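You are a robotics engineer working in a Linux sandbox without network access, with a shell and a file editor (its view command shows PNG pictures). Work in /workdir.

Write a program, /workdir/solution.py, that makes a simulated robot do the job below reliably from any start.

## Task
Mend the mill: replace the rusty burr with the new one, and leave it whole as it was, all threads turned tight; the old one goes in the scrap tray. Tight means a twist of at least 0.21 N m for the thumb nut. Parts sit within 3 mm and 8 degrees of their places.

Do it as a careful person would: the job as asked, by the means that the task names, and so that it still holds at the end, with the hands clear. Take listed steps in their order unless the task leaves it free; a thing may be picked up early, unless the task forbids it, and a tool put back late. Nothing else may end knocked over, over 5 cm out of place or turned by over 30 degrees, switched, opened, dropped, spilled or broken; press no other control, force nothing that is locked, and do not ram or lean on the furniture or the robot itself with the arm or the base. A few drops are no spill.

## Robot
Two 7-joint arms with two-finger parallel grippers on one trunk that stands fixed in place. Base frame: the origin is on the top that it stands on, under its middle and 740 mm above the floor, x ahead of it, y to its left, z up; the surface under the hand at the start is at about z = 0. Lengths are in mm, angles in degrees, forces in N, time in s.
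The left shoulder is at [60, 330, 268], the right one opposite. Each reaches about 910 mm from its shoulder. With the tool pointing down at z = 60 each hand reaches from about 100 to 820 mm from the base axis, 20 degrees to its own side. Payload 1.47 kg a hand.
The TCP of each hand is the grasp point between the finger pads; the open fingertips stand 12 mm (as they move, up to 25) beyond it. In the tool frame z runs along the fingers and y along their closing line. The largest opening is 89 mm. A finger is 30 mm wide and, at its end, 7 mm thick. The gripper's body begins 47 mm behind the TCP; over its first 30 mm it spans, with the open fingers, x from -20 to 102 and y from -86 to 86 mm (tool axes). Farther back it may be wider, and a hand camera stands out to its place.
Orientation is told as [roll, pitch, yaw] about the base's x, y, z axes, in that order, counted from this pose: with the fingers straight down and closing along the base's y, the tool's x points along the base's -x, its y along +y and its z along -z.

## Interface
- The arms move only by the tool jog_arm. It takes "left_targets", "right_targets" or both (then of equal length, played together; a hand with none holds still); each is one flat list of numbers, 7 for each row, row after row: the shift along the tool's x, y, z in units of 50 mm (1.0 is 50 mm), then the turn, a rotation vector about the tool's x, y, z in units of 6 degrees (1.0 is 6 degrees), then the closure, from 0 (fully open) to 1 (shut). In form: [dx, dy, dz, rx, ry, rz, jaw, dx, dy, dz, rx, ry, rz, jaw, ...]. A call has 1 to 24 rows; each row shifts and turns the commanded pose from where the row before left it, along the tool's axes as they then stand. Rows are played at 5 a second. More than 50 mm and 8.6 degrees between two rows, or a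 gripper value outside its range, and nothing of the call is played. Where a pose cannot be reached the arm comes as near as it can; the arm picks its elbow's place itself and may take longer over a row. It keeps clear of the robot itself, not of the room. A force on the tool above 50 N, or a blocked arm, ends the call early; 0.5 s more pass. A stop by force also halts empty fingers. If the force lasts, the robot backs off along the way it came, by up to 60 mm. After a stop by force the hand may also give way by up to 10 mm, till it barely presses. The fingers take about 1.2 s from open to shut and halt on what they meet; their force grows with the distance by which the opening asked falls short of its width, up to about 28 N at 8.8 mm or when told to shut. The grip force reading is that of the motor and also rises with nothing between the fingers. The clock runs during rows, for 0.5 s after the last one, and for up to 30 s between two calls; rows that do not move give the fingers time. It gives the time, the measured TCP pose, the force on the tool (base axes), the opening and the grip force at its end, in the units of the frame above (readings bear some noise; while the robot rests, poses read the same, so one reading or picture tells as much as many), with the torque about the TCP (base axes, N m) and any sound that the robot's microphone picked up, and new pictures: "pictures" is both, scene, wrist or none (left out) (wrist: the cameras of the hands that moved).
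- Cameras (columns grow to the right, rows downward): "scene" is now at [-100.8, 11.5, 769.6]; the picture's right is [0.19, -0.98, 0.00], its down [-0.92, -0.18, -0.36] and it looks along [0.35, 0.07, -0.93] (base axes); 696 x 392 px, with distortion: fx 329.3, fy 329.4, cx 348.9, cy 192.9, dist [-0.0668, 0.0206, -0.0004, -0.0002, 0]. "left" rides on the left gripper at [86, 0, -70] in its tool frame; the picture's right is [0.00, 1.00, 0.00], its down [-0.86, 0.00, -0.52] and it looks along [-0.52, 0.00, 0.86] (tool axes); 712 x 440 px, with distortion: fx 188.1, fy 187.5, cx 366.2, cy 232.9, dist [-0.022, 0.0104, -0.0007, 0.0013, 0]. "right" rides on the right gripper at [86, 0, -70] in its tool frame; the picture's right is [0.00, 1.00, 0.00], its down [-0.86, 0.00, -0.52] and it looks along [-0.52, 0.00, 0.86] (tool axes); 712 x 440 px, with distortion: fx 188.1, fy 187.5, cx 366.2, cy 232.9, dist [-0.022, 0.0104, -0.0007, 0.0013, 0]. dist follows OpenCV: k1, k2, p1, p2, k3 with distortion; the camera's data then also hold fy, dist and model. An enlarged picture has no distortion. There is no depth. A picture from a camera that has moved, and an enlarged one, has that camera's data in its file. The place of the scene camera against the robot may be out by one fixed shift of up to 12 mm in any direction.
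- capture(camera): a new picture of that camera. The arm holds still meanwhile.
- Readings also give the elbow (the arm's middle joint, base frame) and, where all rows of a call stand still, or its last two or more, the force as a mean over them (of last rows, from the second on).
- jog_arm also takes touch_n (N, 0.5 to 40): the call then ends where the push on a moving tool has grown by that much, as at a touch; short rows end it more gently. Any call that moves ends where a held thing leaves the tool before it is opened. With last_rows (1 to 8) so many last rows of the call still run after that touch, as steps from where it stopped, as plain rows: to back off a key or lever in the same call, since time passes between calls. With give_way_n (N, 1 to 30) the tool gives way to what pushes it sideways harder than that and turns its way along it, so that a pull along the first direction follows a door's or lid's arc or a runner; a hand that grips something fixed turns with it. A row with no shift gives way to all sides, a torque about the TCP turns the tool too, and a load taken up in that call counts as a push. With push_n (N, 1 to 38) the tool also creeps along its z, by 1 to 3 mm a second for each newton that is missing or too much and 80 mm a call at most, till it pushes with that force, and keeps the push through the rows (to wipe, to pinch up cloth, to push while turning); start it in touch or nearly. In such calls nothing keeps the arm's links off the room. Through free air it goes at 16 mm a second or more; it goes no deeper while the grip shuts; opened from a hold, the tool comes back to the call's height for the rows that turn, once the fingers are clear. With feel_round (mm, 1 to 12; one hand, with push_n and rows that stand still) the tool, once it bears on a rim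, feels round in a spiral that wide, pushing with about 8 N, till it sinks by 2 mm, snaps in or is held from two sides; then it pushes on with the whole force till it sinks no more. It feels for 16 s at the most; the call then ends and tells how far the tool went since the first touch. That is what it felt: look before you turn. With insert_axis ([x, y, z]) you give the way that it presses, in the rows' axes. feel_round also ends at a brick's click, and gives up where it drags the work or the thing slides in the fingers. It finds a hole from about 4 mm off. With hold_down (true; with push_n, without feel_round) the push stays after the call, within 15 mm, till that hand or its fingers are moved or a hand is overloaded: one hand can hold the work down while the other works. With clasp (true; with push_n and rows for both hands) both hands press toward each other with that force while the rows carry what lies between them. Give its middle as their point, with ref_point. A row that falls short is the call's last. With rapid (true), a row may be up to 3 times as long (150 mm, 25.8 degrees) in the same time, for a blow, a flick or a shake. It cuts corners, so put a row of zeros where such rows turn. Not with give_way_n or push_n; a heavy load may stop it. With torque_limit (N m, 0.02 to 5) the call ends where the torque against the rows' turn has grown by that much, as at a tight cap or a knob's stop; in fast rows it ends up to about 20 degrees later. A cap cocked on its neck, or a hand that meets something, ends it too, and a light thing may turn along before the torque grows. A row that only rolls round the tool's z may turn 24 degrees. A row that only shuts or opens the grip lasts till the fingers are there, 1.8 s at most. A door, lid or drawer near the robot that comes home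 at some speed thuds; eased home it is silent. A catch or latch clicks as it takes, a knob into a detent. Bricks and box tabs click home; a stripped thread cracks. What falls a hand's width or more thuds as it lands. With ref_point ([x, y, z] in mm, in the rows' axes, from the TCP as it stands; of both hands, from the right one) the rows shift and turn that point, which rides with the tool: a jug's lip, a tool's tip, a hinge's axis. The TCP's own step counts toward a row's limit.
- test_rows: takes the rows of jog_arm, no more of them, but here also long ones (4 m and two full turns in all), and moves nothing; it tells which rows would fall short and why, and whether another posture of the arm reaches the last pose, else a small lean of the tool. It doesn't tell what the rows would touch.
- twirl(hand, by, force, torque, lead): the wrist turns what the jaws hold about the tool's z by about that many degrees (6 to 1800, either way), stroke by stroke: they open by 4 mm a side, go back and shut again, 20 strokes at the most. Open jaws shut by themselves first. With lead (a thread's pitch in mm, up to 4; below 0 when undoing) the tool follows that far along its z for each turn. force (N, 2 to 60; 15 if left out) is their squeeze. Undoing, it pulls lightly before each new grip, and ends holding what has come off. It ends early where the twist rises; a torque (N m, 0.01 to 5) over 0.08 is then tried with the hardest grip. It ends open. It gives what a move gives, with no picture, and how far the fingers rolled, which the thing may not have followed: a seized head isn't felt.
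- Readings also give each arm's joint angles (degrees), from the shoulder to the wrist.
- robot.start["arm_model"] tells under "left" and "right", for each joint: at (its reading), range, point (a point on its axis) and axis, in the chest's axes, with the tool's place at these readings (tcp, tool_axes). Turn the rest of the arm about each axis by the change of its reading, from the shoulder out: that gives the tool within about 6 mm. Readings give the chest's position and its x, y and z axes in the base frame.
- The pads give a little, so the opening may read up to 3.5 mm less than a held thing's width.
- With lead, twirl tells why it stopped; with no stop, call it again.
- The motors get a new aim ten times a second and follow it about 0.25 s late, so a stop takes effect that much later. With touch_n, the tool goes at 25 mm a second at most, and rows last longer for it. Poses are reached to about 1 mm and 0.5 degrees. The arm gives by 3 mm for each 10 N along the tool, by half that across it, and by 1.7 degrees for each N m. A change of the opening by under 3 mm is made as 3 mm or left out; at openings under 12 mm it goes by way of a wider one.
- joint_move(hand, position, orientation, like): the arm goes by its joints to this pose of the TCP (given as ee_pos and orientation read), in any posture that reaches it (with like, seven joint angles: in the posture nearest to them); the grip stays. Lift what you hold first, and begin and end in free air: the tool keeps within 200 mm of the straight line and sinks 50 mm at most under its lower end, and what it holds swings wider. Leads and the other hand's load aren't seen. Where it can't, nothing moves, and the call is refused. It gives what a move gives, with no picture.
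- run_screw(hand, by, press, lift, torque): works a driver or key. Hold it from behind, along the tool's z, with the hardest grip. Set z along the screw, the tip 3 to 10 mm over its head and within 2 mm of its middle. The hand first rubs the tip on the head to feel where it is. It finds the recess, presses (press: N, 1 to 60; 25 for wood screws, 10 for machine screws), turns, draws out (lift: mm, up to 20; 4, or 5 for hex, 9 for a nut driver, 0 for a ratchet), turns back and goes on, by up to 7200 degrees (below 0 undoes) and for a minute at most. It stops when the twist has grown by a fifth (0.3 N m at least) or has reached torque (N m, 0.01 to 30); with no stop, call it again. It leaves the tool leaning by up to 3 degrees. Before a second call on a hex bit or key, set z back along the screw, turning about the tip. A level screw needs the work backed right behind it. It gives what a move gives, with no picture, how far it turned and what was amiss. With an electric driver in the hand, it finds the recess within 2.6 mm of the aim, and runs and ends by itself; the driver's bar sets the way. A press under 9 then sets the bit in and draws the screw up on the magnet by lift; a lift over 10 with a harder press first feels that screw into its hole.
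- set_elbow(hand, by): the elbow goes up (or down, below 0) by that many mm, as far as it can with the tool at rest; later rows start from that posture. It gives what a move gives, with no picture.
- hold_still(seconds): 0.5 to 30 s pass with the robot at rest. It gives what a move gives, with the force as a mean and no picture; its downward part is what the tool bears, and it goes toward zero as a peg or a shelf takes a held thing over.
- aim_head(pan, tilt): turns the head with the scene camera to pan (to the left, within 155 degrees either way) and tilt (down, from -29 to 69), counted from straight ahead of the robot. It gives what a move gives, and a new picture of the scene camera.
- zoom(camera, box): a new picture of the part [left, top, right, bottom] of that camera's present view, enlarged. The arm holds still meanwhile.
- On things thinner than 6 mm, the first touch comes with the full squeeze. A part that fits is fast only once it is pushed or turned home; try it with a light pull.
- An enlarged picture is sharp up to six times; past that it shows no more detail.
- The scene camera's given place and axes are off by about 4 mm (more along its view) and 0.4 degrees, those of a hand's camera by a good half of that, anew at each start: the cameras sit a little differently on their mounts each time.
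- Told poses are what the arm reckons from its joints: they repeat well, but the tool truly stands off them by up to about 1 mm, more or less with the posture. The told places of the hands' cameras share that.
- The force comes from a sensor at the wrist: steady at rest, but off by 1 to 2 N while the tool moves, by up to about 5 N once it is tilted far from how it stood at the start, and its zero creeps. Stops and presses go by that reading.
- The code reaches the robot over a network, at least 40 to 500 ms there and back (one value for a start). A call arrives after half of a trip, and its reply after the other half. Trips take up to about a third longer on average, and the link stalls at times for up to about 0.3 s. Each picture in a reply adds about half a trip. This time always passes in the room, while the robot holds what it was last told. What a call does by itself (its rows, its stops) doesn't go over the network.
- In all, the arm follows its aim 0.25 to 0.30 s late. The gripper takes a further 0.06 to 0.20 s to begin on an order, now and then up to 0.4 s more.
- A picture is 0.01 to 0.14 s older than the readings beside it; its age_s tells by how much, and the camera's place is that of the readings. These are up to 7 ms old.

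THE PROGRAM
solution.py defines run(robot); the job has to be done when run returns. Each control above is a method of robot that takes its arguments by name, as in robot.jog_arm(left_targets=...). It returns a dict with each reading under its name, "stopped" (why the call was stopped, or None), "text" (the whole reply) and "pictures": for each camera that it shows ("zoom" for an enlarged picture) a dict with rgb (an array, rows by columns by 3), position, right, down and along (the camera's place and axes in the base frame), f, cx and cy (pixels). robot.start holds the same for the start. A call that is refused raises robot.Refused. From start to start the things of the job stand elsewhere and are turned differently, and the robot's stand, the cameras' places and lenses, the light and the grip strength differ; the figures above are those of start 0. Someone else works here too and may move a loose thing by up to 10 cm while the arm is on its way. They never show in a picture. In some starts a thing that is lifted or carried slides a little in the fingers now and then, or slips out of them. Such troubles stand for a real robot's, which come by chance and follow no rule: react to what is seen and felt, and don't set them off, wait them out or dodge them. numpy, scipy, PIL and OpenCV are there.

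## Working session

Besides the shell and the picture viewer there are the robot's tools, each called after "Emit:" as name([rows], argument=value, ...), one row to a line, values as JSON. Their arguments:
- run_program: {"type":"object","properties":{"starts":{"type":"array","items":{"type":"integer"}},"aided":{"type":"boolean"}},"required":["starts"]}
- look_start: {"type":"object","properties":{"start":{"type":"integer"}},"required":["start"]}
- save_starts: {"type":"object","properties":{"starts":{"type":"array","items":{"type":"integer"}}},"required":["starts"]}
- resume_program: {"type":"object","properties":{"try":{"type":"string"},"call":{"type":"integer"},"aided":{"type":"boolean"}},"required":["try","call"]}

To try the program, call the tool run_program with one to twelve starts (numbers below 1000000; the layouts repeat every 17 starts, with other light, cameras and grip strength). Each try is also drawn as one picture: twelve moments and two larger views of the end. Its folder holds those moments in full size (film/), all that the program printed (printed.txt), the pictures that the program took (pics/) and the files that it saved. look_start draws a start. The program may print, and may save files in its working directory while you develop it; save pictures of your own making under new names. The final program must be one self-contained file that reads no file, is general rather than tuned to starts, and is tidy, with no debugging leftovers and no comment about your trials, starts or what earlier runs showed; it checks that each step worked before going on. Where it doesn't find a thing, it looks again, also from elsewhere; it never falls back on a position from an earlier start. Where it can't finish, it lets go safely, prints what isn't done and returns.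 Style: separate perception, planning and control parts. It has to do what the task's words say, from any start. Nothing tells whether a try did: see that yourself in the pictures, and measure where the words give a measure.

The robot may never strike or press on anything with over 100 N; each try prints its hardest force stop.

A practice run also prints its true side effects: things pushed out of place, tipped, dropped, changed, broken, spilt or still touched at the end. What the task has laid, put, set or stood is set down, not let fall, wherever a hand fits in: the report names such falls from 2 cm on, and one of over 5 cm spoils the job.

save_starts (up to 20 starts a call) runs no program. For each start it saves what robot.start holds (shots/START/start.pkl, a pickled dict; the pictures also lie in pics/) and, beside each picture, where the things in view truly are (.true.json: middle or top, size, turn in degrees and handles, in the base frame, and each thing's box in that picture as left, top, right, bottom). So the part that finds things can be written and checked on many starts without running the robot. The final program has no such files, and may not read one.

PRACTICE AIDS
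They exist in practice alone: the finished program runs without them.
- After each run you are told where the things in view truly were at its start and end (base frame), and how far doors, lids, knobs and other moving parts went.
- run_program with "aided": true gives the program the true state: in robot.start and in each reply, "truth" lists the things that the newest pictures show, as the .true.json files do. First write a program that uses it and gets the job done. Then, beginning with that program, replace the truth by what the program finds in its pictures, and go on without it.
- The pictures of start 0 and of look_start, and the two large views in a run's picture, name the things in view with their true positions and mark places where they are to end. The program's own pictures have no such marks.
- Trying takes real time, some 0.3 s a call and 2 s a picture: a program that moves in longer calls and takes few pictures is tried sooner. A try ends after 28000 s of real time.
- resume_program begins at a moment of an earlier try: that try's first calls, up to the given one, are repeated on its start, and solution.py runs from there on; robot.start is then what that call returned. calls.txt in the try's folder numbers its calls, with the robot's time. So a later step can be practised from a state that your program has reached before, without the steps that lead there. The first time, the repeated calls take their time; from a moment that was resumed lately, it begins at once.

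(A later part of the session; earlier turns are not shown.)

```bash
cd /workdir && ls && wc -l src/*.py && ls runs | tail -30
```

```text
dev
pics
runs
shots
solution.py
src
src_v1
src_v2
src_v3
src_v4
src_v5
src_v5b
start0
   56 src/a_head.py
  149 src/b_drawing.py
  443 src/c_perception.py
  402 src/d_planning.py
  184 src/e_control.py
  658 src/f_job.py
 1892 total
039_start15
039_start3
039_start8
040_start17
040_start18
040_start21
040_start26
041_start17
041_start18
041_start21
041_start26
042_start17
042_start18
042_start21
042_start26
043_start17
043_start18
043_start21
044_start103
044_start104
044_start106
044_start107
044_start108
044_start109
044_start111
044_start113
044_start114
044_start115
044_start116
044_start118
```

```bash
cd /workdir && cat src/a_head.py src/b_drawing.py
```

```text
"""Mends the hand mill: takes it apart, scraps the rusty burr, fits the new one and rebuilds the mill.

Lengths are in mm, angles in degrees, forces in N and torques in N m. The file has five parts: the
drawing of the mill, perception, planning, control, and the job that uses them.
"""
from collections import Counter
from copy import copy
from dataclasses import dataclass, field, replace
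from functools import cache, cached_property, partial

import cv2
import numpy as np
from scipy import ndimage
from scipy.optimize import least_squares
from scipy.sparse import coo_matrix, csgraph
from scipy.spatial import cKDTree
from scipy.spatial.transform import Rotation

HANDS = ("left", "right")
FINGERS_DOWN = np.diag([-1.0, 1.0, -1.0])


class Setback(Exception):
    """A step did not work out; it may be tried again after a fresh look."""


def wrap(angle, period=360.0):
    return (angle + period / 2) % period - period / 2


def unit(angle):
    return np.array([np.cos(np.radians(angle)), np.sin(np.radians(angle))])


def bearing(vector):
    return float(np.degrees(np.arctan2(vector[1], vector[0])))


def distance(a, b):
    return float(np.linalg.norm(np.asarray(a)[:2] - np.asarray(b)[:2]))


def at_height(places, z):
    places = np.asarray(places, float)[..., :2]
    return np.concatenate([places, np.full((*places.shape[:-1], 1), z, float)], axis=-1)


def turned(yaw, pitch=0.0, roll=0.0):
    return Rotation.from_euler("xyz", [roll, pitch, yaw], degrees=True).as_matrix()


def tool_axes(yaw, pitch=0.0):
    """The tool's axes at a yaw; a pitch raises the side of the hand that carries the camera."""
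    return turned(yaw, pitch) @ FINGERS_DOWN


# ----------------------------------------------------------------------------------------------------
# The drawing of the mill. Each part has its origin at its foot, on the spindle's axis, with x along
# the crank. An outline has one row per edge point: place, tangent, and the outward normal of the wall
# that has to face the camera for the point to show (zeros where it shows from all round).
# ----------------------------------------------------------------------------------------------------

def arc(radius, z, start=0.0, end=360.0, foot=False):
    count = int(np.clip(np.radians(end - start) * radius / 0.8, 2, 100))
    out = unit(start + (np.arange(count) + 0.5) * (end - start) / count).T
    flat = np.zeros((count, 1))
    return np.hstack([radius * out, flat + z, -out[:, 1:], out[:, :1], flat, out * foot, flat])


def edge(a, b, z, out=(0.0, 0.0)):
    a, b = np.array(a, float), np.array(b, float)
    length = np.linalg.norm(b - a)
    count = int(np.clip(length / 0.9, 2, 36))
    shares = (np.arange(count) + 0.5) / count
    return np.array([[*(a + s * (b - a)), z, *((b - a) / length), 0, *out, 0] for s in shares])


def wall(a, b, low, high):
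    """The silhouette of a wall that faces right on the way from a to b: its foot from the front, else its top."""
    out = unit(bearing(np.subtract(b, a)) - 90)
    return np.vstack([edge(a, b, low, out), edge(a, b, high, -out)])


def block(half, low, high):
    corners = [half * np.sqrt(2) * unit(45 + 90 * k) for k in range(5)]
    return np.vstack([wall(a, b, low, high) for a, b in zip(corners, corners[1:])])


def bar(start, end, half, low, high):
    return np.vstack([wall((start, -half), (end, -half), low, high), wall((end, half), (start, half), low, high)])


def rectangle(x, y, z, corner=10):
    return np.vstack([edge((corner - x, side * y), (x - corner, side * y), z) for side in (-1, 1)]
                     + [edge((side * x, corner - y), (side * x, y - corner), z) for side in (-1, 1)])


def teeth(z, foot=False):
    rows = []
    for a in range(0, 360, 30):
        rows += [arc(19.0, z, a - 14, a - 1, foot), arc(17.2, z, a + 3.5, a + 11.5, foot)]
        if not foot:
            rows += [edge(19.0 * unit(a), 17.2 * unit(a + 3), z), edge(17.2 * unit(a + 12), 19.0 * unit(a + 15), z)]
    return np.vstack(rows)


def raised(outline, z):
    return outline + np.array([0, 0, z, 0, 0, 0, 0, 0, 0])


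@dataclass(frozen=True, eq=False)
class Kind:
    name: str
    colour: str         # of the top face
    seat: float         # height of the foot in the whole mill
    top: float          # height of the top face at the bore
    width: float        # between the fingers
    tips: float         # height of the fingertips in the grip
    period: float       # turn after which the part looks the same; 0 for a round one
    discs: tuple        # (x, radius, height) of upright discs that cover it
    face: tuple         # radius and height of a ring on its top face, whose colour tells it from others
    outline: np.ndarray


BORE, MOUTH = 5.5, 6.45     # radii of the bore, and of its chamfer under the collar and the bush
BURR_OUTLINE = np.vstack([arc(11.0, 40), arc(BORE, 40)])
HOPPER_RIM = np.vstack([arc(49.95, 44), arc(46.85, 44)])
CRANK_ARM = bar(16, 74, 6.8, 1, 4.9)

NUT = Kind("thumb nut", "brass", 110, 16, 28.4, 5, 0, ((0, 14.5, 16),), (9, 16),
           np.vstack([arc(14.4, 16), arc(3.2, 16), arc(14.4, 5, foot=True)]))
CRANK = Kind("crank", "black", 101, 9, 22, 2, 360, ((0, 16, 9), (26, 10, 9), (44, 10, 9), (62, 10, 9), (88, 14, 41)),
             (8, 9), np.vstack([block(11, 0, 9), CRANK_ARM]))
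COLLAR = Kind("notched collar", "black", 91, 10, 38, 2, 30, ((0, 19, 10),), (11, 10),
              np.vstack([arc(BORE, 10), teeth(10), teeth(0, foot=True)]))
HOPPER = Kind("hopper", "brass", 44, 47, 22, 38, 180, ((0, 50, 47),), (48.4, 44),
              np.vstack([HOPPER_RIM, arc(BORE, 47), bar(14, 44, 7.3, 39.6, 42.5), bar(-44, -14, 7.3, 39.6, 42.5)]))
BUSH = Kind("bush", "brass", 66, 15, 18.8, 2, 0, ((0, 9.4, 15),), (7.5, 15),
            np.vstack([arc(9.4, 15), arc(BORE, 15), arc(9.4, 0, foot=True)]))
OLD_BURR = Kind("rusty burr", "rust", 26, 40, 22, 29, 0, ((0, 25.5, 40),), (8.2, 40), BURR_OUTLINE)
NEW_BURR = Kind("new burr", "steel", 26, 40, 22, 29, 0, ((0, 25.5, 40),), (8.2, 40), BURR_OUTLINE)


def drum(*rings, x=0.0):
    """The corners of a convex solid of revolution, from its rings' radii and heights."""
    return np.vstack([at_height(radius * unit(np.arange(0, 360, 20)).T + (x, 0), z) for radius, z in rings])


def ball(radius):
    return drum(*(radius * unit(angle) for angle in range(-75, 76, 30)))


def box(xs, ys, zs):
    return np.array([(x, y, z) for x in xs for y in ys for z in zs], float)


class Lie:
    """A way in which a part may lie after a fall.

    The origin is on the table under the part's middle (the crank's: under its knob). On its side, its top points along -x.
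    The holds are where the fingers grip it, closing along y and, if they can, along x: x, y and the width between them.
    A part that is adrift leans on something in no known way. It counts as a ball, and may hang so much lower than that.
    """

    def __init__(self, solids, axes, period, holds, adrift=0):
        solids = [solid @ axes.T for solid in solids]
        corners = np.vstack(solids)
        origin = (corners[:, 0].min() + corners[:, 0].max()) / 2, solids[0][:, 1].mean(), corners[:, 2].min()
        self.solids, self.period, self.holds = [solid - origin for solid in solids], period, holds
        self.tipped, self.adrift = axes[2, 2] < 0.5, adrift
        self.radius = np.linalg.norm((corners - origin)[:, :2], axis=1).max()
        self.discs = ((0, self.radius + adrift, np.ptp(corners[:, 2])),)


ON_ITS_SIDE, UPSIDE_DOWN, PROPPED_UP = turned(0, -90), turned(0, 180), turned(0)
NUT_SOLIDS = [drum((14.4, 5), (14.4, 16)), drum((7.5, 0), (7.5, 5))]
COLLAR_SOLIDS = [drum((18.5, 0), (18.5, 10))]
BUSH_SOLIDS = [drum((9.4, 0), (9.4, 15))]
BURR_SOLIDS = [drum((24.5, 0), (11, 20)), drum((11, 20), (11, 40))]
CRANK_SOLIDS = [drum((7.5, 15), (12, 24), (12, 35), (6, 41), x=88), drum((6, 5), (7.5, 15), x=88),
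                box((11, 97), (-6.8, 6.8), (0.5, 5)), box((-11, 11), (-11, 11), (0, 9))]
OVERTURNED = {NUT: Lie(NUT_SOLIDS, UPSIDE_DOWN, 0, [(-1, 0, 28.4), (0, 0, 28.4)]),
              COLLAR: Lie(COLLAR_SOLIDS, UPSIDE_DOWN, 0, [(1, 0, 38), (0, 0, 38)]),
              BUSH: Lie(BUSH_SOLIDS, UPSIDE_DOWN, 0, [(-6, 0, 18.8), (0, 0, 18.8)])}
LIES = {NUT: [Lie(NUT_SOLIDS, ON_ITS_SIDE, 360, [(-9, 0, 28.4), (0, 0, 16)]), OVERTURNED[NUT]],
        CRANK: [Lie(CRANK_SOLIDS, turned(0, -82) @ turned(90 * side), 360, [(-9, 0, 24), (17, -40 * side, 5.5)])
                for side in (-1, 1)],
        COLLAR: [Lie(COLLAR_SOLIDS, ON_ITS_SIDE, 180, [(-11, 0, 38), (0, 0, 10)]),
                 Lie(COLLAR_SOLIDS, PROPPED_UP, 0, [(0, 0, 38), (0, 0, 38)])],
        BUSH: [Lie(BUSH_SOLIDS, ON_ITS_SIDE, 180, [(-9, 0, 18.8), (0, 0, 15)])],
        **dict.fromkeys((OLD_BURR, NEW_BURR), [Lie(BURR_SOLIDS, turned(0, -110), 360, [(-24, 0, 22)])])}
ADRIFT = {kind: Lie([ball(radius)], PROPPED_UP, 0, [(0, 0, width)] * 2, adrift=hang) for kind, radius, width, hang in (
    (NUT, 13, 31, 12), (CRANK, 12, 26, 85), (COLLAR, 16, 38, 12), (BUSH, 10, 23, 10), (OLD_BURR, 21, 54, 20), (NEW_BURR, 21, 54, 20))}
OVERTURNED_NUT_OUTLINE = np.vstack([arc(14.4, 11), arc(7.5, 16), arc(4, 16), arc(14.4, 0, foot=True)])

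MILL_OUTLINE = np.vstack([raised(HOPPER_RIM, HOPPER.seat), raised(arc(14.4, 16), NUT.seat)])
MILL_RADIUS = 62        # foot and spout
STUD_TOP = 123
THREAD_PITCH = 1.0
THREAD_TURNS = 6
TRAY_SIZE, TRAY_FLOOR, TRAY_HEIGHT = (130, 100), 4, 26
TRAY_OUTLINE = rectangle(65, 50, TRAY_HEIGHT)
TRAY_RIM = rectangle(63, 48, TRAY_HEIGHT)
```

```bash
cd /workdir && cat src/c_perception.py
```

```text
# ----------------------------------------------------------------------------------------------------
# Perception
# ----------------------------------------------------------------------------------------------------

class Grid:
    """Square cells in a level plane; the first index runs along x."""

    def __init__(self, low, high, step):
        self.low, self.step = np.asarray(low, float), step
        self.shape = tuple(int(n) + 1 for n in (np.asarray(high) - self.low) / step)

    def place(self, cell):
        return self.low + self.step * np.asarray(cell, float)

    def points(self, z):
        return at_height(self.place(np.moveaxis(np.indices(self.shape), 0, -1)), z)

    def disc(self, radius):
        return cv2.getStructuringElement(cv2.MORPH_ELLIPSE, (2 * round(radius / self.step) + 1,) * 2)

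    def lookup(self, values, places):
        cells = np.rint((np.asarray(places)[..., :2] - self.low) / self.step).astype(int)
        cells = np.clip(cells, 0, np.array(self.shape) - 1)
        return values[cells[..., 0], cells[..., 1]]


TABLE = Grid((-150, -750), (850, 750), 5)
WORK_AREA = Grid((20, -560), (600, 560), 20)


class Camera:
    def __init__(self, picture):
        self.eye = np.array(picture["position"], float)
        self.axes = np.array([picture[key] for key in ("right", "down", "along")], float)
        self.focal = np.array([picture["f"], picture.get("fy") or picture["f"]], float)
        self.centre = np.array([picture["cx"], picture["cy"]], float)
        self.dist = picture.get("dist")
        self.size = np.array(np.shape(picture["rgb"])[1::-1])

    def project(self, points):
        local = (np.asarray(points, float) - self.eye) @ self.axes.T
        flat = np.clip(local[..., :2] / np.maximum(local[..., 2:], 1e-3), -4, 4)
        if self.dist is not None:
            k1, k2, p1, p2, k3 = self.dist
            x, y = flat[..., 0], flat[..., 1]
            r2 = x * x + y * y
            gain = 1 + r2 * (k1 + r2 * (k2 + r2 * k3))
            flat = np.stack([x * gain + 2 * p1 * x * y + p2 * (r2 + 2 * x * x),
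                             y * gain + 2 * p2 * x * y + p1 * (r2 + 2 * y * y)], -1)
        return flat * self.focal + self.centre

    def shows(self, pixels, border=4):
        return np.all((pixels > border) & (pixels < self.size - 1 - border), axis=-1)

    def pixels_per_mm(self, point):
        return float(self.focal[0] / max((np.asarray(point) - self.eye) @ self.axes[2], 1.0))

    def extent(self):
        """The middle and half-sides of the part of the work area that is in view."""
        points = WORK_AREA.points(0).reshape(-1, 3)
        points = points[self.shows(self.project(points))]
        low, high = (points.min(0), points.max(0)) if len(points) else (np.zeros(3), np.zeros(3))
        return (low + high) / 2, (high - low)[:2] / 2 + WORK_AREA.step

    def box_round(self, point, radius):
        """The part of the picture, in its own proportions, that shows a ball round a point."""
        half = self.size * np.clip(radius * self.pixels_per_mm(point) / self.size[1], 1 / 12, 0.5)
        middle = np.clip(self.project(point), half, self.size - half)
        return [int(round(v)) for v in (*(middle - half), *(middle + half))]


class View(Camera):
    """A picture with the camera that took it."""

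    def __init__(self, picture):
        super().__init__(picture)
        self.rgb = np.asarray(picture["rgb"], np.float32)[..., :3]

    def sample(self, image, pixels):
        pixels = np.asarray(pixels, np.float32)
        return cv2.remap(image, pixels, None, cv2.INTER_LINEAR, borderMode=cv2.BORDER_REPLICATE)

    def colours(self, points):
        """Brightness, warmth (red over blue) and redness (red over green) at these points, as logarithms."""
        pixels = self.project(points)
        rgb = self.sample(cv2.GaussianBlur(self.rgb, (0, 0), 1.0), pixels if pixels.ndim == 3 else pixels[None])
        r, g, b = np.moveaxis(np.log(rgb + 4), -1, 0)
        return np.stack([g, r - b, r - g], -1).reshape(np.shape(points)), self.shows(pixels)

    @cached_property
    def table_colour(self):
        """The commonest colour of the work area, which is that of the bare table under this light."""
        colours, shown = self.colours(Grid((90, -450), (420, 450), 6).points(0))
        if shown.sum() < 50:
            colours, shown = self.colours(Grid(self.eye[:2] - 300, self.eye[:2] + 300, 6).points(0))
        colours = colours[shown]
        beige = (colours[:, 0] > np.log(60)) & (colours[:, 1] > 0.12) & (colours[:, 1] < 0.8) & (colours[:, 2] > -0.08)
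        return np.median(colours[beige] if beige.any() else colours, axis=0)

    def has(self, name, points):
        """Tells which of these points show in a colour."""
        colours, shown = self.colours(points)
        return colour_matches(name, colours - self.table_colour) & shown

    def share_in(self, name, points):
        return float(self.has(name, points).mean())

    def likeness(self, shades, grid, z):
        """Grades from 0 to 1 how much a grid's cells show one of some shades, and not the table or a shadow on it."""
        colours, shown = self.colours(grid.points(z))
        bare = shown & colour_matches("table", colours - self.table_colour)
        table = np.median(colours[bare], axis=0) if bare.any() else self.table_colour
        light, warmth, redness = np.moveaxis(colours - table, -1, 0)
        tests = {"brass": [(warmth - redness - 0.15) / 0.2],
                 "black": [(-light - 0.9) / 0.7, (0.45 - warmth) / 0.2, (redness + 0.26) / 0.08],
                 "steel": [(-redness - 0.01) / 0.03, -light / 0.2, (light + 1.2) / 0.3, (redness + 0.28) / 0.08],
                 "fluted": [patterned(light, grid), (light + 1.5) / 0.3, (0.2 - np.abs(redness + 0.04)) / 0.06, (0.35 - warmth) / 0.1],
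                 "rust": [(redness - 0.08) / 0.1, (0.6 - redness) / 0.1, (redness - warmth + 0.35) / 0.12],
                 "wood": [(redness - 0.08) / 0.1, (0.85 - redness) / 0.1, (redness - warmth + 0.55) / 0.12]}
        return (np.max([np.min(tests[shade], axis=0) for shade in shades], axis=0).clip(0, 1) * shown).astype(np.float32)

    def without(self, discs):
        """The same picture with the things that these upright discs cover painted over in the table's colour."""
        view = copy(self)
        light, warmth, redness = view.table_colour
        view.rgb = self.rgb.copy()
        for x, y, radius, top in discs:
            corners = self.project(drum((radius + 2, 0), (radius + 2, min(top, 0.75 * self.eye[2]))) + (x, y, 0))
            cv2.fillConvexPoly(view.rgb, cv2.convexHull(corners.astype(np.int32)),
                               (np.exp(light + np.array([redness, 0, redness - warmth])) - 4).tolist())
        return view


def patterned(light, grid):
    """Grades how densely the cells are surrounded by edges. Thus a steel burr shows, though it mirrors the table."""
    blur = partial(ndimage.gaussian_filter, sigma=1.5 / grid.step)
    return cv2.erode(cv2.dilate(blur(np.abs(light - blur(light))) / 0.01 - 1, grid.disc(6)), grid.disc(8.5))


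def colour_matches(name, colour):
    """Tells whether a colour, counted from that of the table, is the one named."""
    light, warmth, redness = np.moveaxis(colour, -1, 0)
    return {"table": (light > -0.75) & (np.abs(warmth - 0.03) < 0.15) & (np.abs(redness - 0.25 * warmth) < 0.045),
            "brass": (light > -1.3) & (warmth > 0.1) & (redness < 0.45),
            "black": (light < -0.6) & (warmth < 0.25) & (redness < 0.2),
            "steel": (light > -0.9) & (warmth < -0.08) & (redness < 0.06),
            "rust": (light < -0.2) & (redness > 0.1),
            "red": (redness > 0.28) & (warmth - redness < 0.12)}[name]


@dataclass
class Sighting:
    foot: np.ndarray
    yaw: float
    pitch: float = 0.0
    support: float = 0.0    # how much of the outline or silhouette the picture bears out
    lie: Lie = None         # how it lies, if it has fallen over

    def place(self, outline):
        """The outline's points, tangents and wall normals in the base frame."""
        axes = turned(self.yaw, self.pitch)
        return outline[:, :3] @ axes.T + self.foot, outline[:, 3:6] @ axes.T, outline[:, 6:] @ axes.T


def better(*sightings):
    return max(filter(None, sightings), key=lambda sighting: sighting.support, default=None)


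def facing(view, points, walls):
    return np.sum((view.eye - points) * walls, axis=1) >= 0


def edge_directions(view, image, grid, z):
    """The edges in a level plane, as the cosine and sine of twice their normal's angle, faded where weak."""
    pixels = view.project(grid.points(z))
    plane = view.sample(image, pixels)
    dx, dy = (cv2.Sobel(plane, cv2.CV_32F, *order, scale=1 / 8) for order in ((0, 1), (1, 0)))
    weight = view.shows(pixels) / ((dx * dx + dy * dy).sum(-1) + 0.002)
    return [(part.sum(-1) * weight).astype(np.float32) for part in (dx * dx - dy * dy, 2 * dx * dy)]


class Scan:
    """Slides a template over a level plane within a span of a point, and keeps the best score and yaw for each place."""

    def __init__(self, centre, span, radius, step):
        self.z, self.border = centre[2], int(radius / step) + 2
        margin = self.border * step
        self.grid = Grid(centre[:2] - span - margin, centre[:2] + span + margin, step)
        self.template = Grid(centre[:2] - margin, centre[:2] + margin + step / 2, step)
        self.scores, self.yaws = np.full(self.grid.shape, -1.0), np.zeros(self.grid.shape)

    def add(self, yaw, layers):
        scores = sum(cv2.filter2D(plane, -1, template, borderType=cv2.BORDER_CONSTANT) for plane, template in layers)
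        self.yaws[scores > self.scores] = yaw
        self.scores = np.maximum(self.scores, scores)

    def peaks(self, count):
        inner = self.scores[self.border:-self.border, self.border:-self.border]
        cells = np.argwhere((inner == ndimage.maximum_filter(inner, 7)) & (inner > 0.2)) + self.border
        cells = sorted(map(tuple, cells), key=lambda cell: -self.scores[cell])[:count]
        return [Sighting(at_height(self.grid.place(cell), self.z), self.yaws[cell], support=self.scores[cell]) for cell in cells]


def likely_places(view, outline, centre, span, yaws, step, count):
    """The places within a span of a point, at its height, where an outline matches the picture best."""
    scan = Scan(centre, span, np.linalg.norm(outline[:, :2], axis=1).max(), step)
    image = cv2.GaussianBlur(np.log(view.rgb + 15), (0, 0), max(0.6, 0.6 * step * view.pixels_per_mm(centre)))
    planes = {z: edge_directions(view, image, scan.grid, centre[2] + z) for z in np.unique(outline[:, 2])}
    for yaw in yaws:
        points, tangents, walls = Sighting(np.zeros(3), yaw).place(outline)
        shown = facing(view, points + centre, walls)
        cells = np.rint(points[:, :2] / step).astype(int) + scan.border
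        twice_normal = (tangents[:, 1] ** 2 - tangents[:, 0] ** 2, -2 * tangents[:, 0] * tangents[:, 1])
        layers = []
        for z, plane in planes.items():
            used = shown & (outline[:, 2] == z)
            for directions, wanted in zip(plane, twice_normal):
                template = np.zeros(scan.template.shape, np.float32)
                np.add.at(template, tuple(cells[used].T), wanted[used] / shown.sum())
                layers.append((directions, template))
        scan.add(yaw, layers)
    return scan.peaks(count)


def nearest_edges(view, points, tangents, reach):
    """Looks across an outline for the strongest edge within reach (in pixels) of each of its points."""
    pixels = view.project(points)
    along = view.project(points + 0.1 * tangents) - pixels
    along /= np.linalg.norm(along, axis=1, keepdims=True) + 1e-9
    across = along[:, ::-1] * [-1, 1]
    steps = np.arange(-reach - 2, reach + 2.1, 0.5)
    line = pixels[:, None] + steps[:, None] * across[:, None]
    profile = np.mean([view.sample(view.rgb, line + k * along[:, None]) for k in (-1.5, -0.5, 0.5, 1.5)], axis=0)
    slope = 2 * np.linalg.norm(ndimage.gaussian_filter1d(profile, 1.8, axis=1, order=1), axis=2)
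    contrast = slope / (profile.mean(2) + 25)
    pick = 4 + np.argmax((contrast * np.exp(-0.5 * (steps / reach) ** 2))[:, 4:-4], axis=1)
    rows = np.arange(len(points))
    pick += np.argmax([slope[rows, pick + k] for k in range(-3, 4)], axis=0) - 3
    before, peak, after = (slope[rows, pick + k] for k in (-1, 0, 1))
    offset = steps[pick] + 0.25 * (before - after) / np.minimum(before - 2 * peak + after, -1e-6)
    found = (peak >= before) & (peak >= after) & (contrast[rows, pick] > 0.035) & view.shows(pixels)
    return pixels + np.where(found, offset, 0)[:, None] * across, across, found


def fit_outline(view, outline, guess, free="xy", reach=2.0):
    """Moves an outline onto the edges in a picture. Free are those named of x, y, z, turn (t) and pitch (p)."""
    scale = view.pixels_per_mm(guess.foot + outline[:, :3].mean(0))
    state = np.array([*guess.foot, guess.yaw, guess.pitch], float)
    chosen = [i for i, name in enumerate("xyztp") if name in free]

    def sighting(values):
        full = state.copy()
        full[chosen] = values
        return Sighting(full[:3], *full[3:])

    result = guess
    for window in (reach, reach, reach / 2, 0.6, 0.6):
        points, tangents, walls = result.place(outline)
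        shown = facing(view, points, walls)
        edges, across, found = nearest_edges(view, points, tangents, max(window * scale, 2.0))
        found &= shown
        if found.sum() < 12:
            return Sighting(guess.foot, guess.yaw, guess.pitch)

        def misses(values):
            return np.sum((view.project(sighting(values).place(outline)[0]) - edges) * across, axis=1)[found]

        fit = least_squares(misses, state[chosen], loss="cauchy", f_scale=max(window * scale / 4, 0.4))
        state[chosen] = fit.x
        result = sighting(fit.x)
    result.support = float(np.sum(np.abs(fit.fun) < max(0.35 * scale, 0.6)) / shown.sum())
    return result


def has_colour(view, kind, sighting):
    """Checks the top face all round the bore."""
    return view.share_in(kind.colour, sighting.place(arc(*kind.face))[0]) > 0.45


def is_overturned(view, kind, sighting):
    """The nut has nearly the same outline either way up."""
    return kind is NUT and fit_outline(view, OVERTURNED_NUT_OUTLINE, sighting, reach=3.0).support > sighting.support


def shows_mouth(view, kind, sighting):
    """Tells, from near by, that the wide end of the bore is on top."""
    narrow, wide = (better(Sighting(None, 0), *likely_places(view, arc(radius, kind.top), sighting.foot, 2, [0], 0.2, count=1))
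                    for radius in (BORE, MOUTH))
    return wide.support > narrow.support


def find_part(view, kind, centre, span, yaw=None):
    """Finds a part that stands upright within a span of a point, at that point's height."""
    step = 1.2 if kind in (CRANK, HOPPER) else 0.7
    if not kind.period:
        yaws = [0.0]
    elif yaw is None or kind is COLLAR:
        yaws = np.arange(0, kind.period, 8 if kind is HOPPER else 5)
    else:
        yaws = yaw + np.arange(-6, 7, 3)
    guesses = likely_places(view, kind.outline, centre, span, yaws, step, count=6)
    fits = [fit_outline(view, kind.outline, guess, "xyt" if kind.period else "xy") for guess in guesses]
    return better(*(fit for fit in fits if fit.support > 0.55 and np.all(np.abs(fit.foot - centre)[:2] < np.add(span, 1))
                    and has_colour(view, kind, fit) and not is_overturned(view, kind, fit)))


def silhouette(view, lie, foot, yaw, grid, z):
    """The cells of a grid at a height that lie in line with a fallen part."""
    mask = np.zeros(grid.shape, np.uint8)
    for solid in lie.solids:
        rays = solid @ turned(yaw).T + foot - view.eye
        places = view.eye[:2] + rays[:, :2] * (z - view.eye[2]) / rays[:, 2:]
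        sixteenths = np.rint(16 * (places - grid.low) / grid.step)[:, ::-1].astype(np.int32)
        cv2.fillConvexPoly(mask, cv2.convexHull(sixteenths), 1, shift=4)
    return mask.astype(np.float32)


def covered_places(views, shades, lie, centre, span, yaws, step, count):
    """The places within a span of a point where a fallen part's silhouette is filled with its colours, and not its fringe."""
    scan, z = Scan(centre, span, lie.radius + 20, step), centre[2] + 12
    fringe = scan.grid.disc(8 if lie.adrift else 3)
    likenesses = [view.likeness(shades, scan.grid, z) / len(views) for view in views]
    for yaw in yaws:
        insides = [silhouette(view, lie, centre, yaw, scan.template, z) for view in views]
        fringes = [cv2.dilate(inside, fringe) - inside for inside in insides]
        scan.add(yaw, zip(likenesses, (a / a.sum() - b / b.sum() for a, b in zip(insides, fringes))))
    return [replace(peak, lie=lie) for peak in scan.peaks(count)]


def find_fallen(view, kind, centre, span):
    """Finds all places within a span of a point where a part seems to lie as it fell."""
    found, shades = [], [kind.colour] + ["wood"] * (kind is CRANK)
    for lie in LIES.get(kind, ()):
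        yaws, turns = (np.arange(0, lie.period, 6), np.arange(-10, 11, 2)) if lie.period else ([0], np.zeros(1))
        for guess in covered_places([view], shades, lie, centre, span, yaws, 1.2 + 0.6 * (kind is CRANK), count=4):
            found += covered_places([view], shades, lie, guess.foot, 5, guess.yaw + turns, 0.6, count=1)
    return [fit for fit in found if fit.support > 0.55 and lies_in_the_open(view, fit)]


def lies_in_the_open(view, sighting):
    """Tells whether the table or the tray shows round a fallen part."""
    ring = sighting.place(arc(sighting.lie.radius + 10, 0))[0]
    return view.share_in("table", ring) + view.share_in("red", ring) > 0.3


def find_adrift(views, kind, centre, span):
    """Finds the places, at any height, where pictures from several sides all show a patch of a part's colour and size."""
    shades = [{CRANK: "wood", NEW_BURR: "fluted"}.get(kind, kind.colour)]
    return [fit for z in range(-6, STUD_TOP, 4) if kind in ADRIFT
            for fit in covered_places(views, shades, ADRIFT[kind], at_height(centre, z), span, [0], 1.5, count=2)
            if fit.support > 0.46]


def find_on_spindle(view, kind, axis, yaw, heights):
    """Measures how high a part sits on the spindle and how it is turned, from guesses at these heights."""
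    free, pitch = {CRANK: ("ztp", 8)}.get(kind, ("zt" if kind.period else "z", 0))
    fits = [fit_outline(view, kind.outline, Sighting(at_height(axis, z), yaw + turn, pitch), free)
            for z in heights for turn in ((-8, 0, 8) if kind.period else (0,))]
    return better(*(fit for fit in fits if fit.support > 0.4 and has_colour(view, kind, fit)))


def find_mill(view, centre, span):
    """Finds the whole mill by the hopper's rim and the nut. Its height is left free, as the camera's may be off."""
    guesses = likely_places(view, MILL_OUTLINE, at_height(centre, 0), span, [0.0], 1.2, count=5)
    fits = [fit_outline(view, MILL_OUTLINE, guess, "xyz") for guess in guesses]
    return better(*(fit for fit in fits if fit.support > 0.45 and abs(fit.foot[2]) < 40
                    and has_colour(view, NUT, Sighting(fit.foot + (0, 0, NUT.seat), 0))))


def find_tray(view, centre, span):
    """Finds the tray by its red rim."""
    guesses = likely_places(view, TRAY_OUTLINE, at_height(centre, 0), span, np.arange(0, 180, 3), 1.6, count=6)
    return better(*(replace(fit_outline(view, TRAY_OUTLINE, guess, "xyt", 3.0), support=guess.support) for guess in guesses
                    if guess.support > 0.5 and view.share_in("red", guess.place(TRAY_RIM)[0]) > 0.5))


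def bridge_heading(view, foot, guess):
    """Measures which way the hopper's black bridge lies across its brass bowl; None where that is not plain."""
    headings = guess + np.arange(-25, 25.1, 0.5)
    along = np.concatenate([np.arange(-45, -19), np.arange(20, 46)])
    warmth = []
    for half in (5.8, 8.8):
        local = np.array([(x, side * half, 42) for x in along for side in (-1, 1)])
        warmth.append(view.colours(np.array([foot + local @ turned(heading).T for heading in headings]))[0][..., 1])
    contrast = ndimage.gaussian_filter1d(np.clip(warmth[1] - warmth[0], -0.5, 0.5).mean(1), 2)
    note("bridge", contrast.max())
    return float(headings[np.argmax(contrast)]) if contrast.max() > 0.12 else None


def seated_heading(view, kind, foot, guess):
    if kind is HOPPER:
        return bridge_heading(view, foot, guess)
    found = find_on_spindle(view, kind, foot, guess, [foot[2]])
    return found and found.yaw


def crank_heading(views, axis, guess=None):
    """Measures which way the crank points on the mill. Its black arm and wooden knob give the first guess."""
    hub = at_height(axis, CRANK.seat)
    if guess is None:
        votes = np.zeros(100)
        for view in views:
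            for name, radius, z in (("black", 58, 4), ("black", 68, 4), ("rust", 90, 30), ("rust", 90, 36)):
                votes += view.has(name, hub + at_height(radius * unit(3.6 * np.arange(100)).T, z))
        guess = 3.6 * np.argmax(ndimage.uniform_filter1d(votes, 3, mode="wrap"))
    headings = []
    for view in views:
        fits = [fit_outline(view, CRANK_ARM, Sighting(hub, guess + turn), "t") for turn in np.arange(-9, 10, 3)]
        best = max(fits, key=lambda fit: fit.support)
        if best.support > 0.35:
            headings.append(best.yaw)
    return float(np.median(headings)) if headings else None


def calibrate(places, tool_frames):
    """Solves for the spindle's place and the camera's shift on its mount, from where it was seen at several yaws."""
    system = np.vstack([np.hstack([np.eye(3)[:, :2], -axes]) for axes in tool_frames] + [0.02 * np.eye(5)[2:]])
    seen = np.hstack([*places, np.zeros(3)])
    solution = np.linalg.lstsq(system, seen, rcond=None)[0]
    return at_height(solution, 0), solution[2:], float(np.abs(system @ solution - seen).max())


@cache
def bare_table(view):
    """The cells of the table that a picture shows to be bare."""
    bare = ndimage.binary_opening(view.has("table", TABLE.points(0)), np.ones((3, 3)))
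    labels, _ = ndimage.label(bare)
    return bare & (np.bincount(labels.ravel())[labels] > 500)


def signed_distance(inside):
    """How far each cell of the table lies inside a region; below zero outside of it."""
    return TABLE.step * (ndimage.distance_transform_edt(inside) - ndimage.distance_transform_edt(~inside))


def inland(view):
    """How far each cell lies inside the table's edge."""
    bare = bare_table(view)
    top = np.zeros(TABLE.shape, np.uint8)
    if bare.any():
        cv2.fillConvexPoly(top, cv2.convexHull(np.argwhere(bare)[:, ::-1].astype(np.int32)), 1)
    return signed_distance(top > 0)
```

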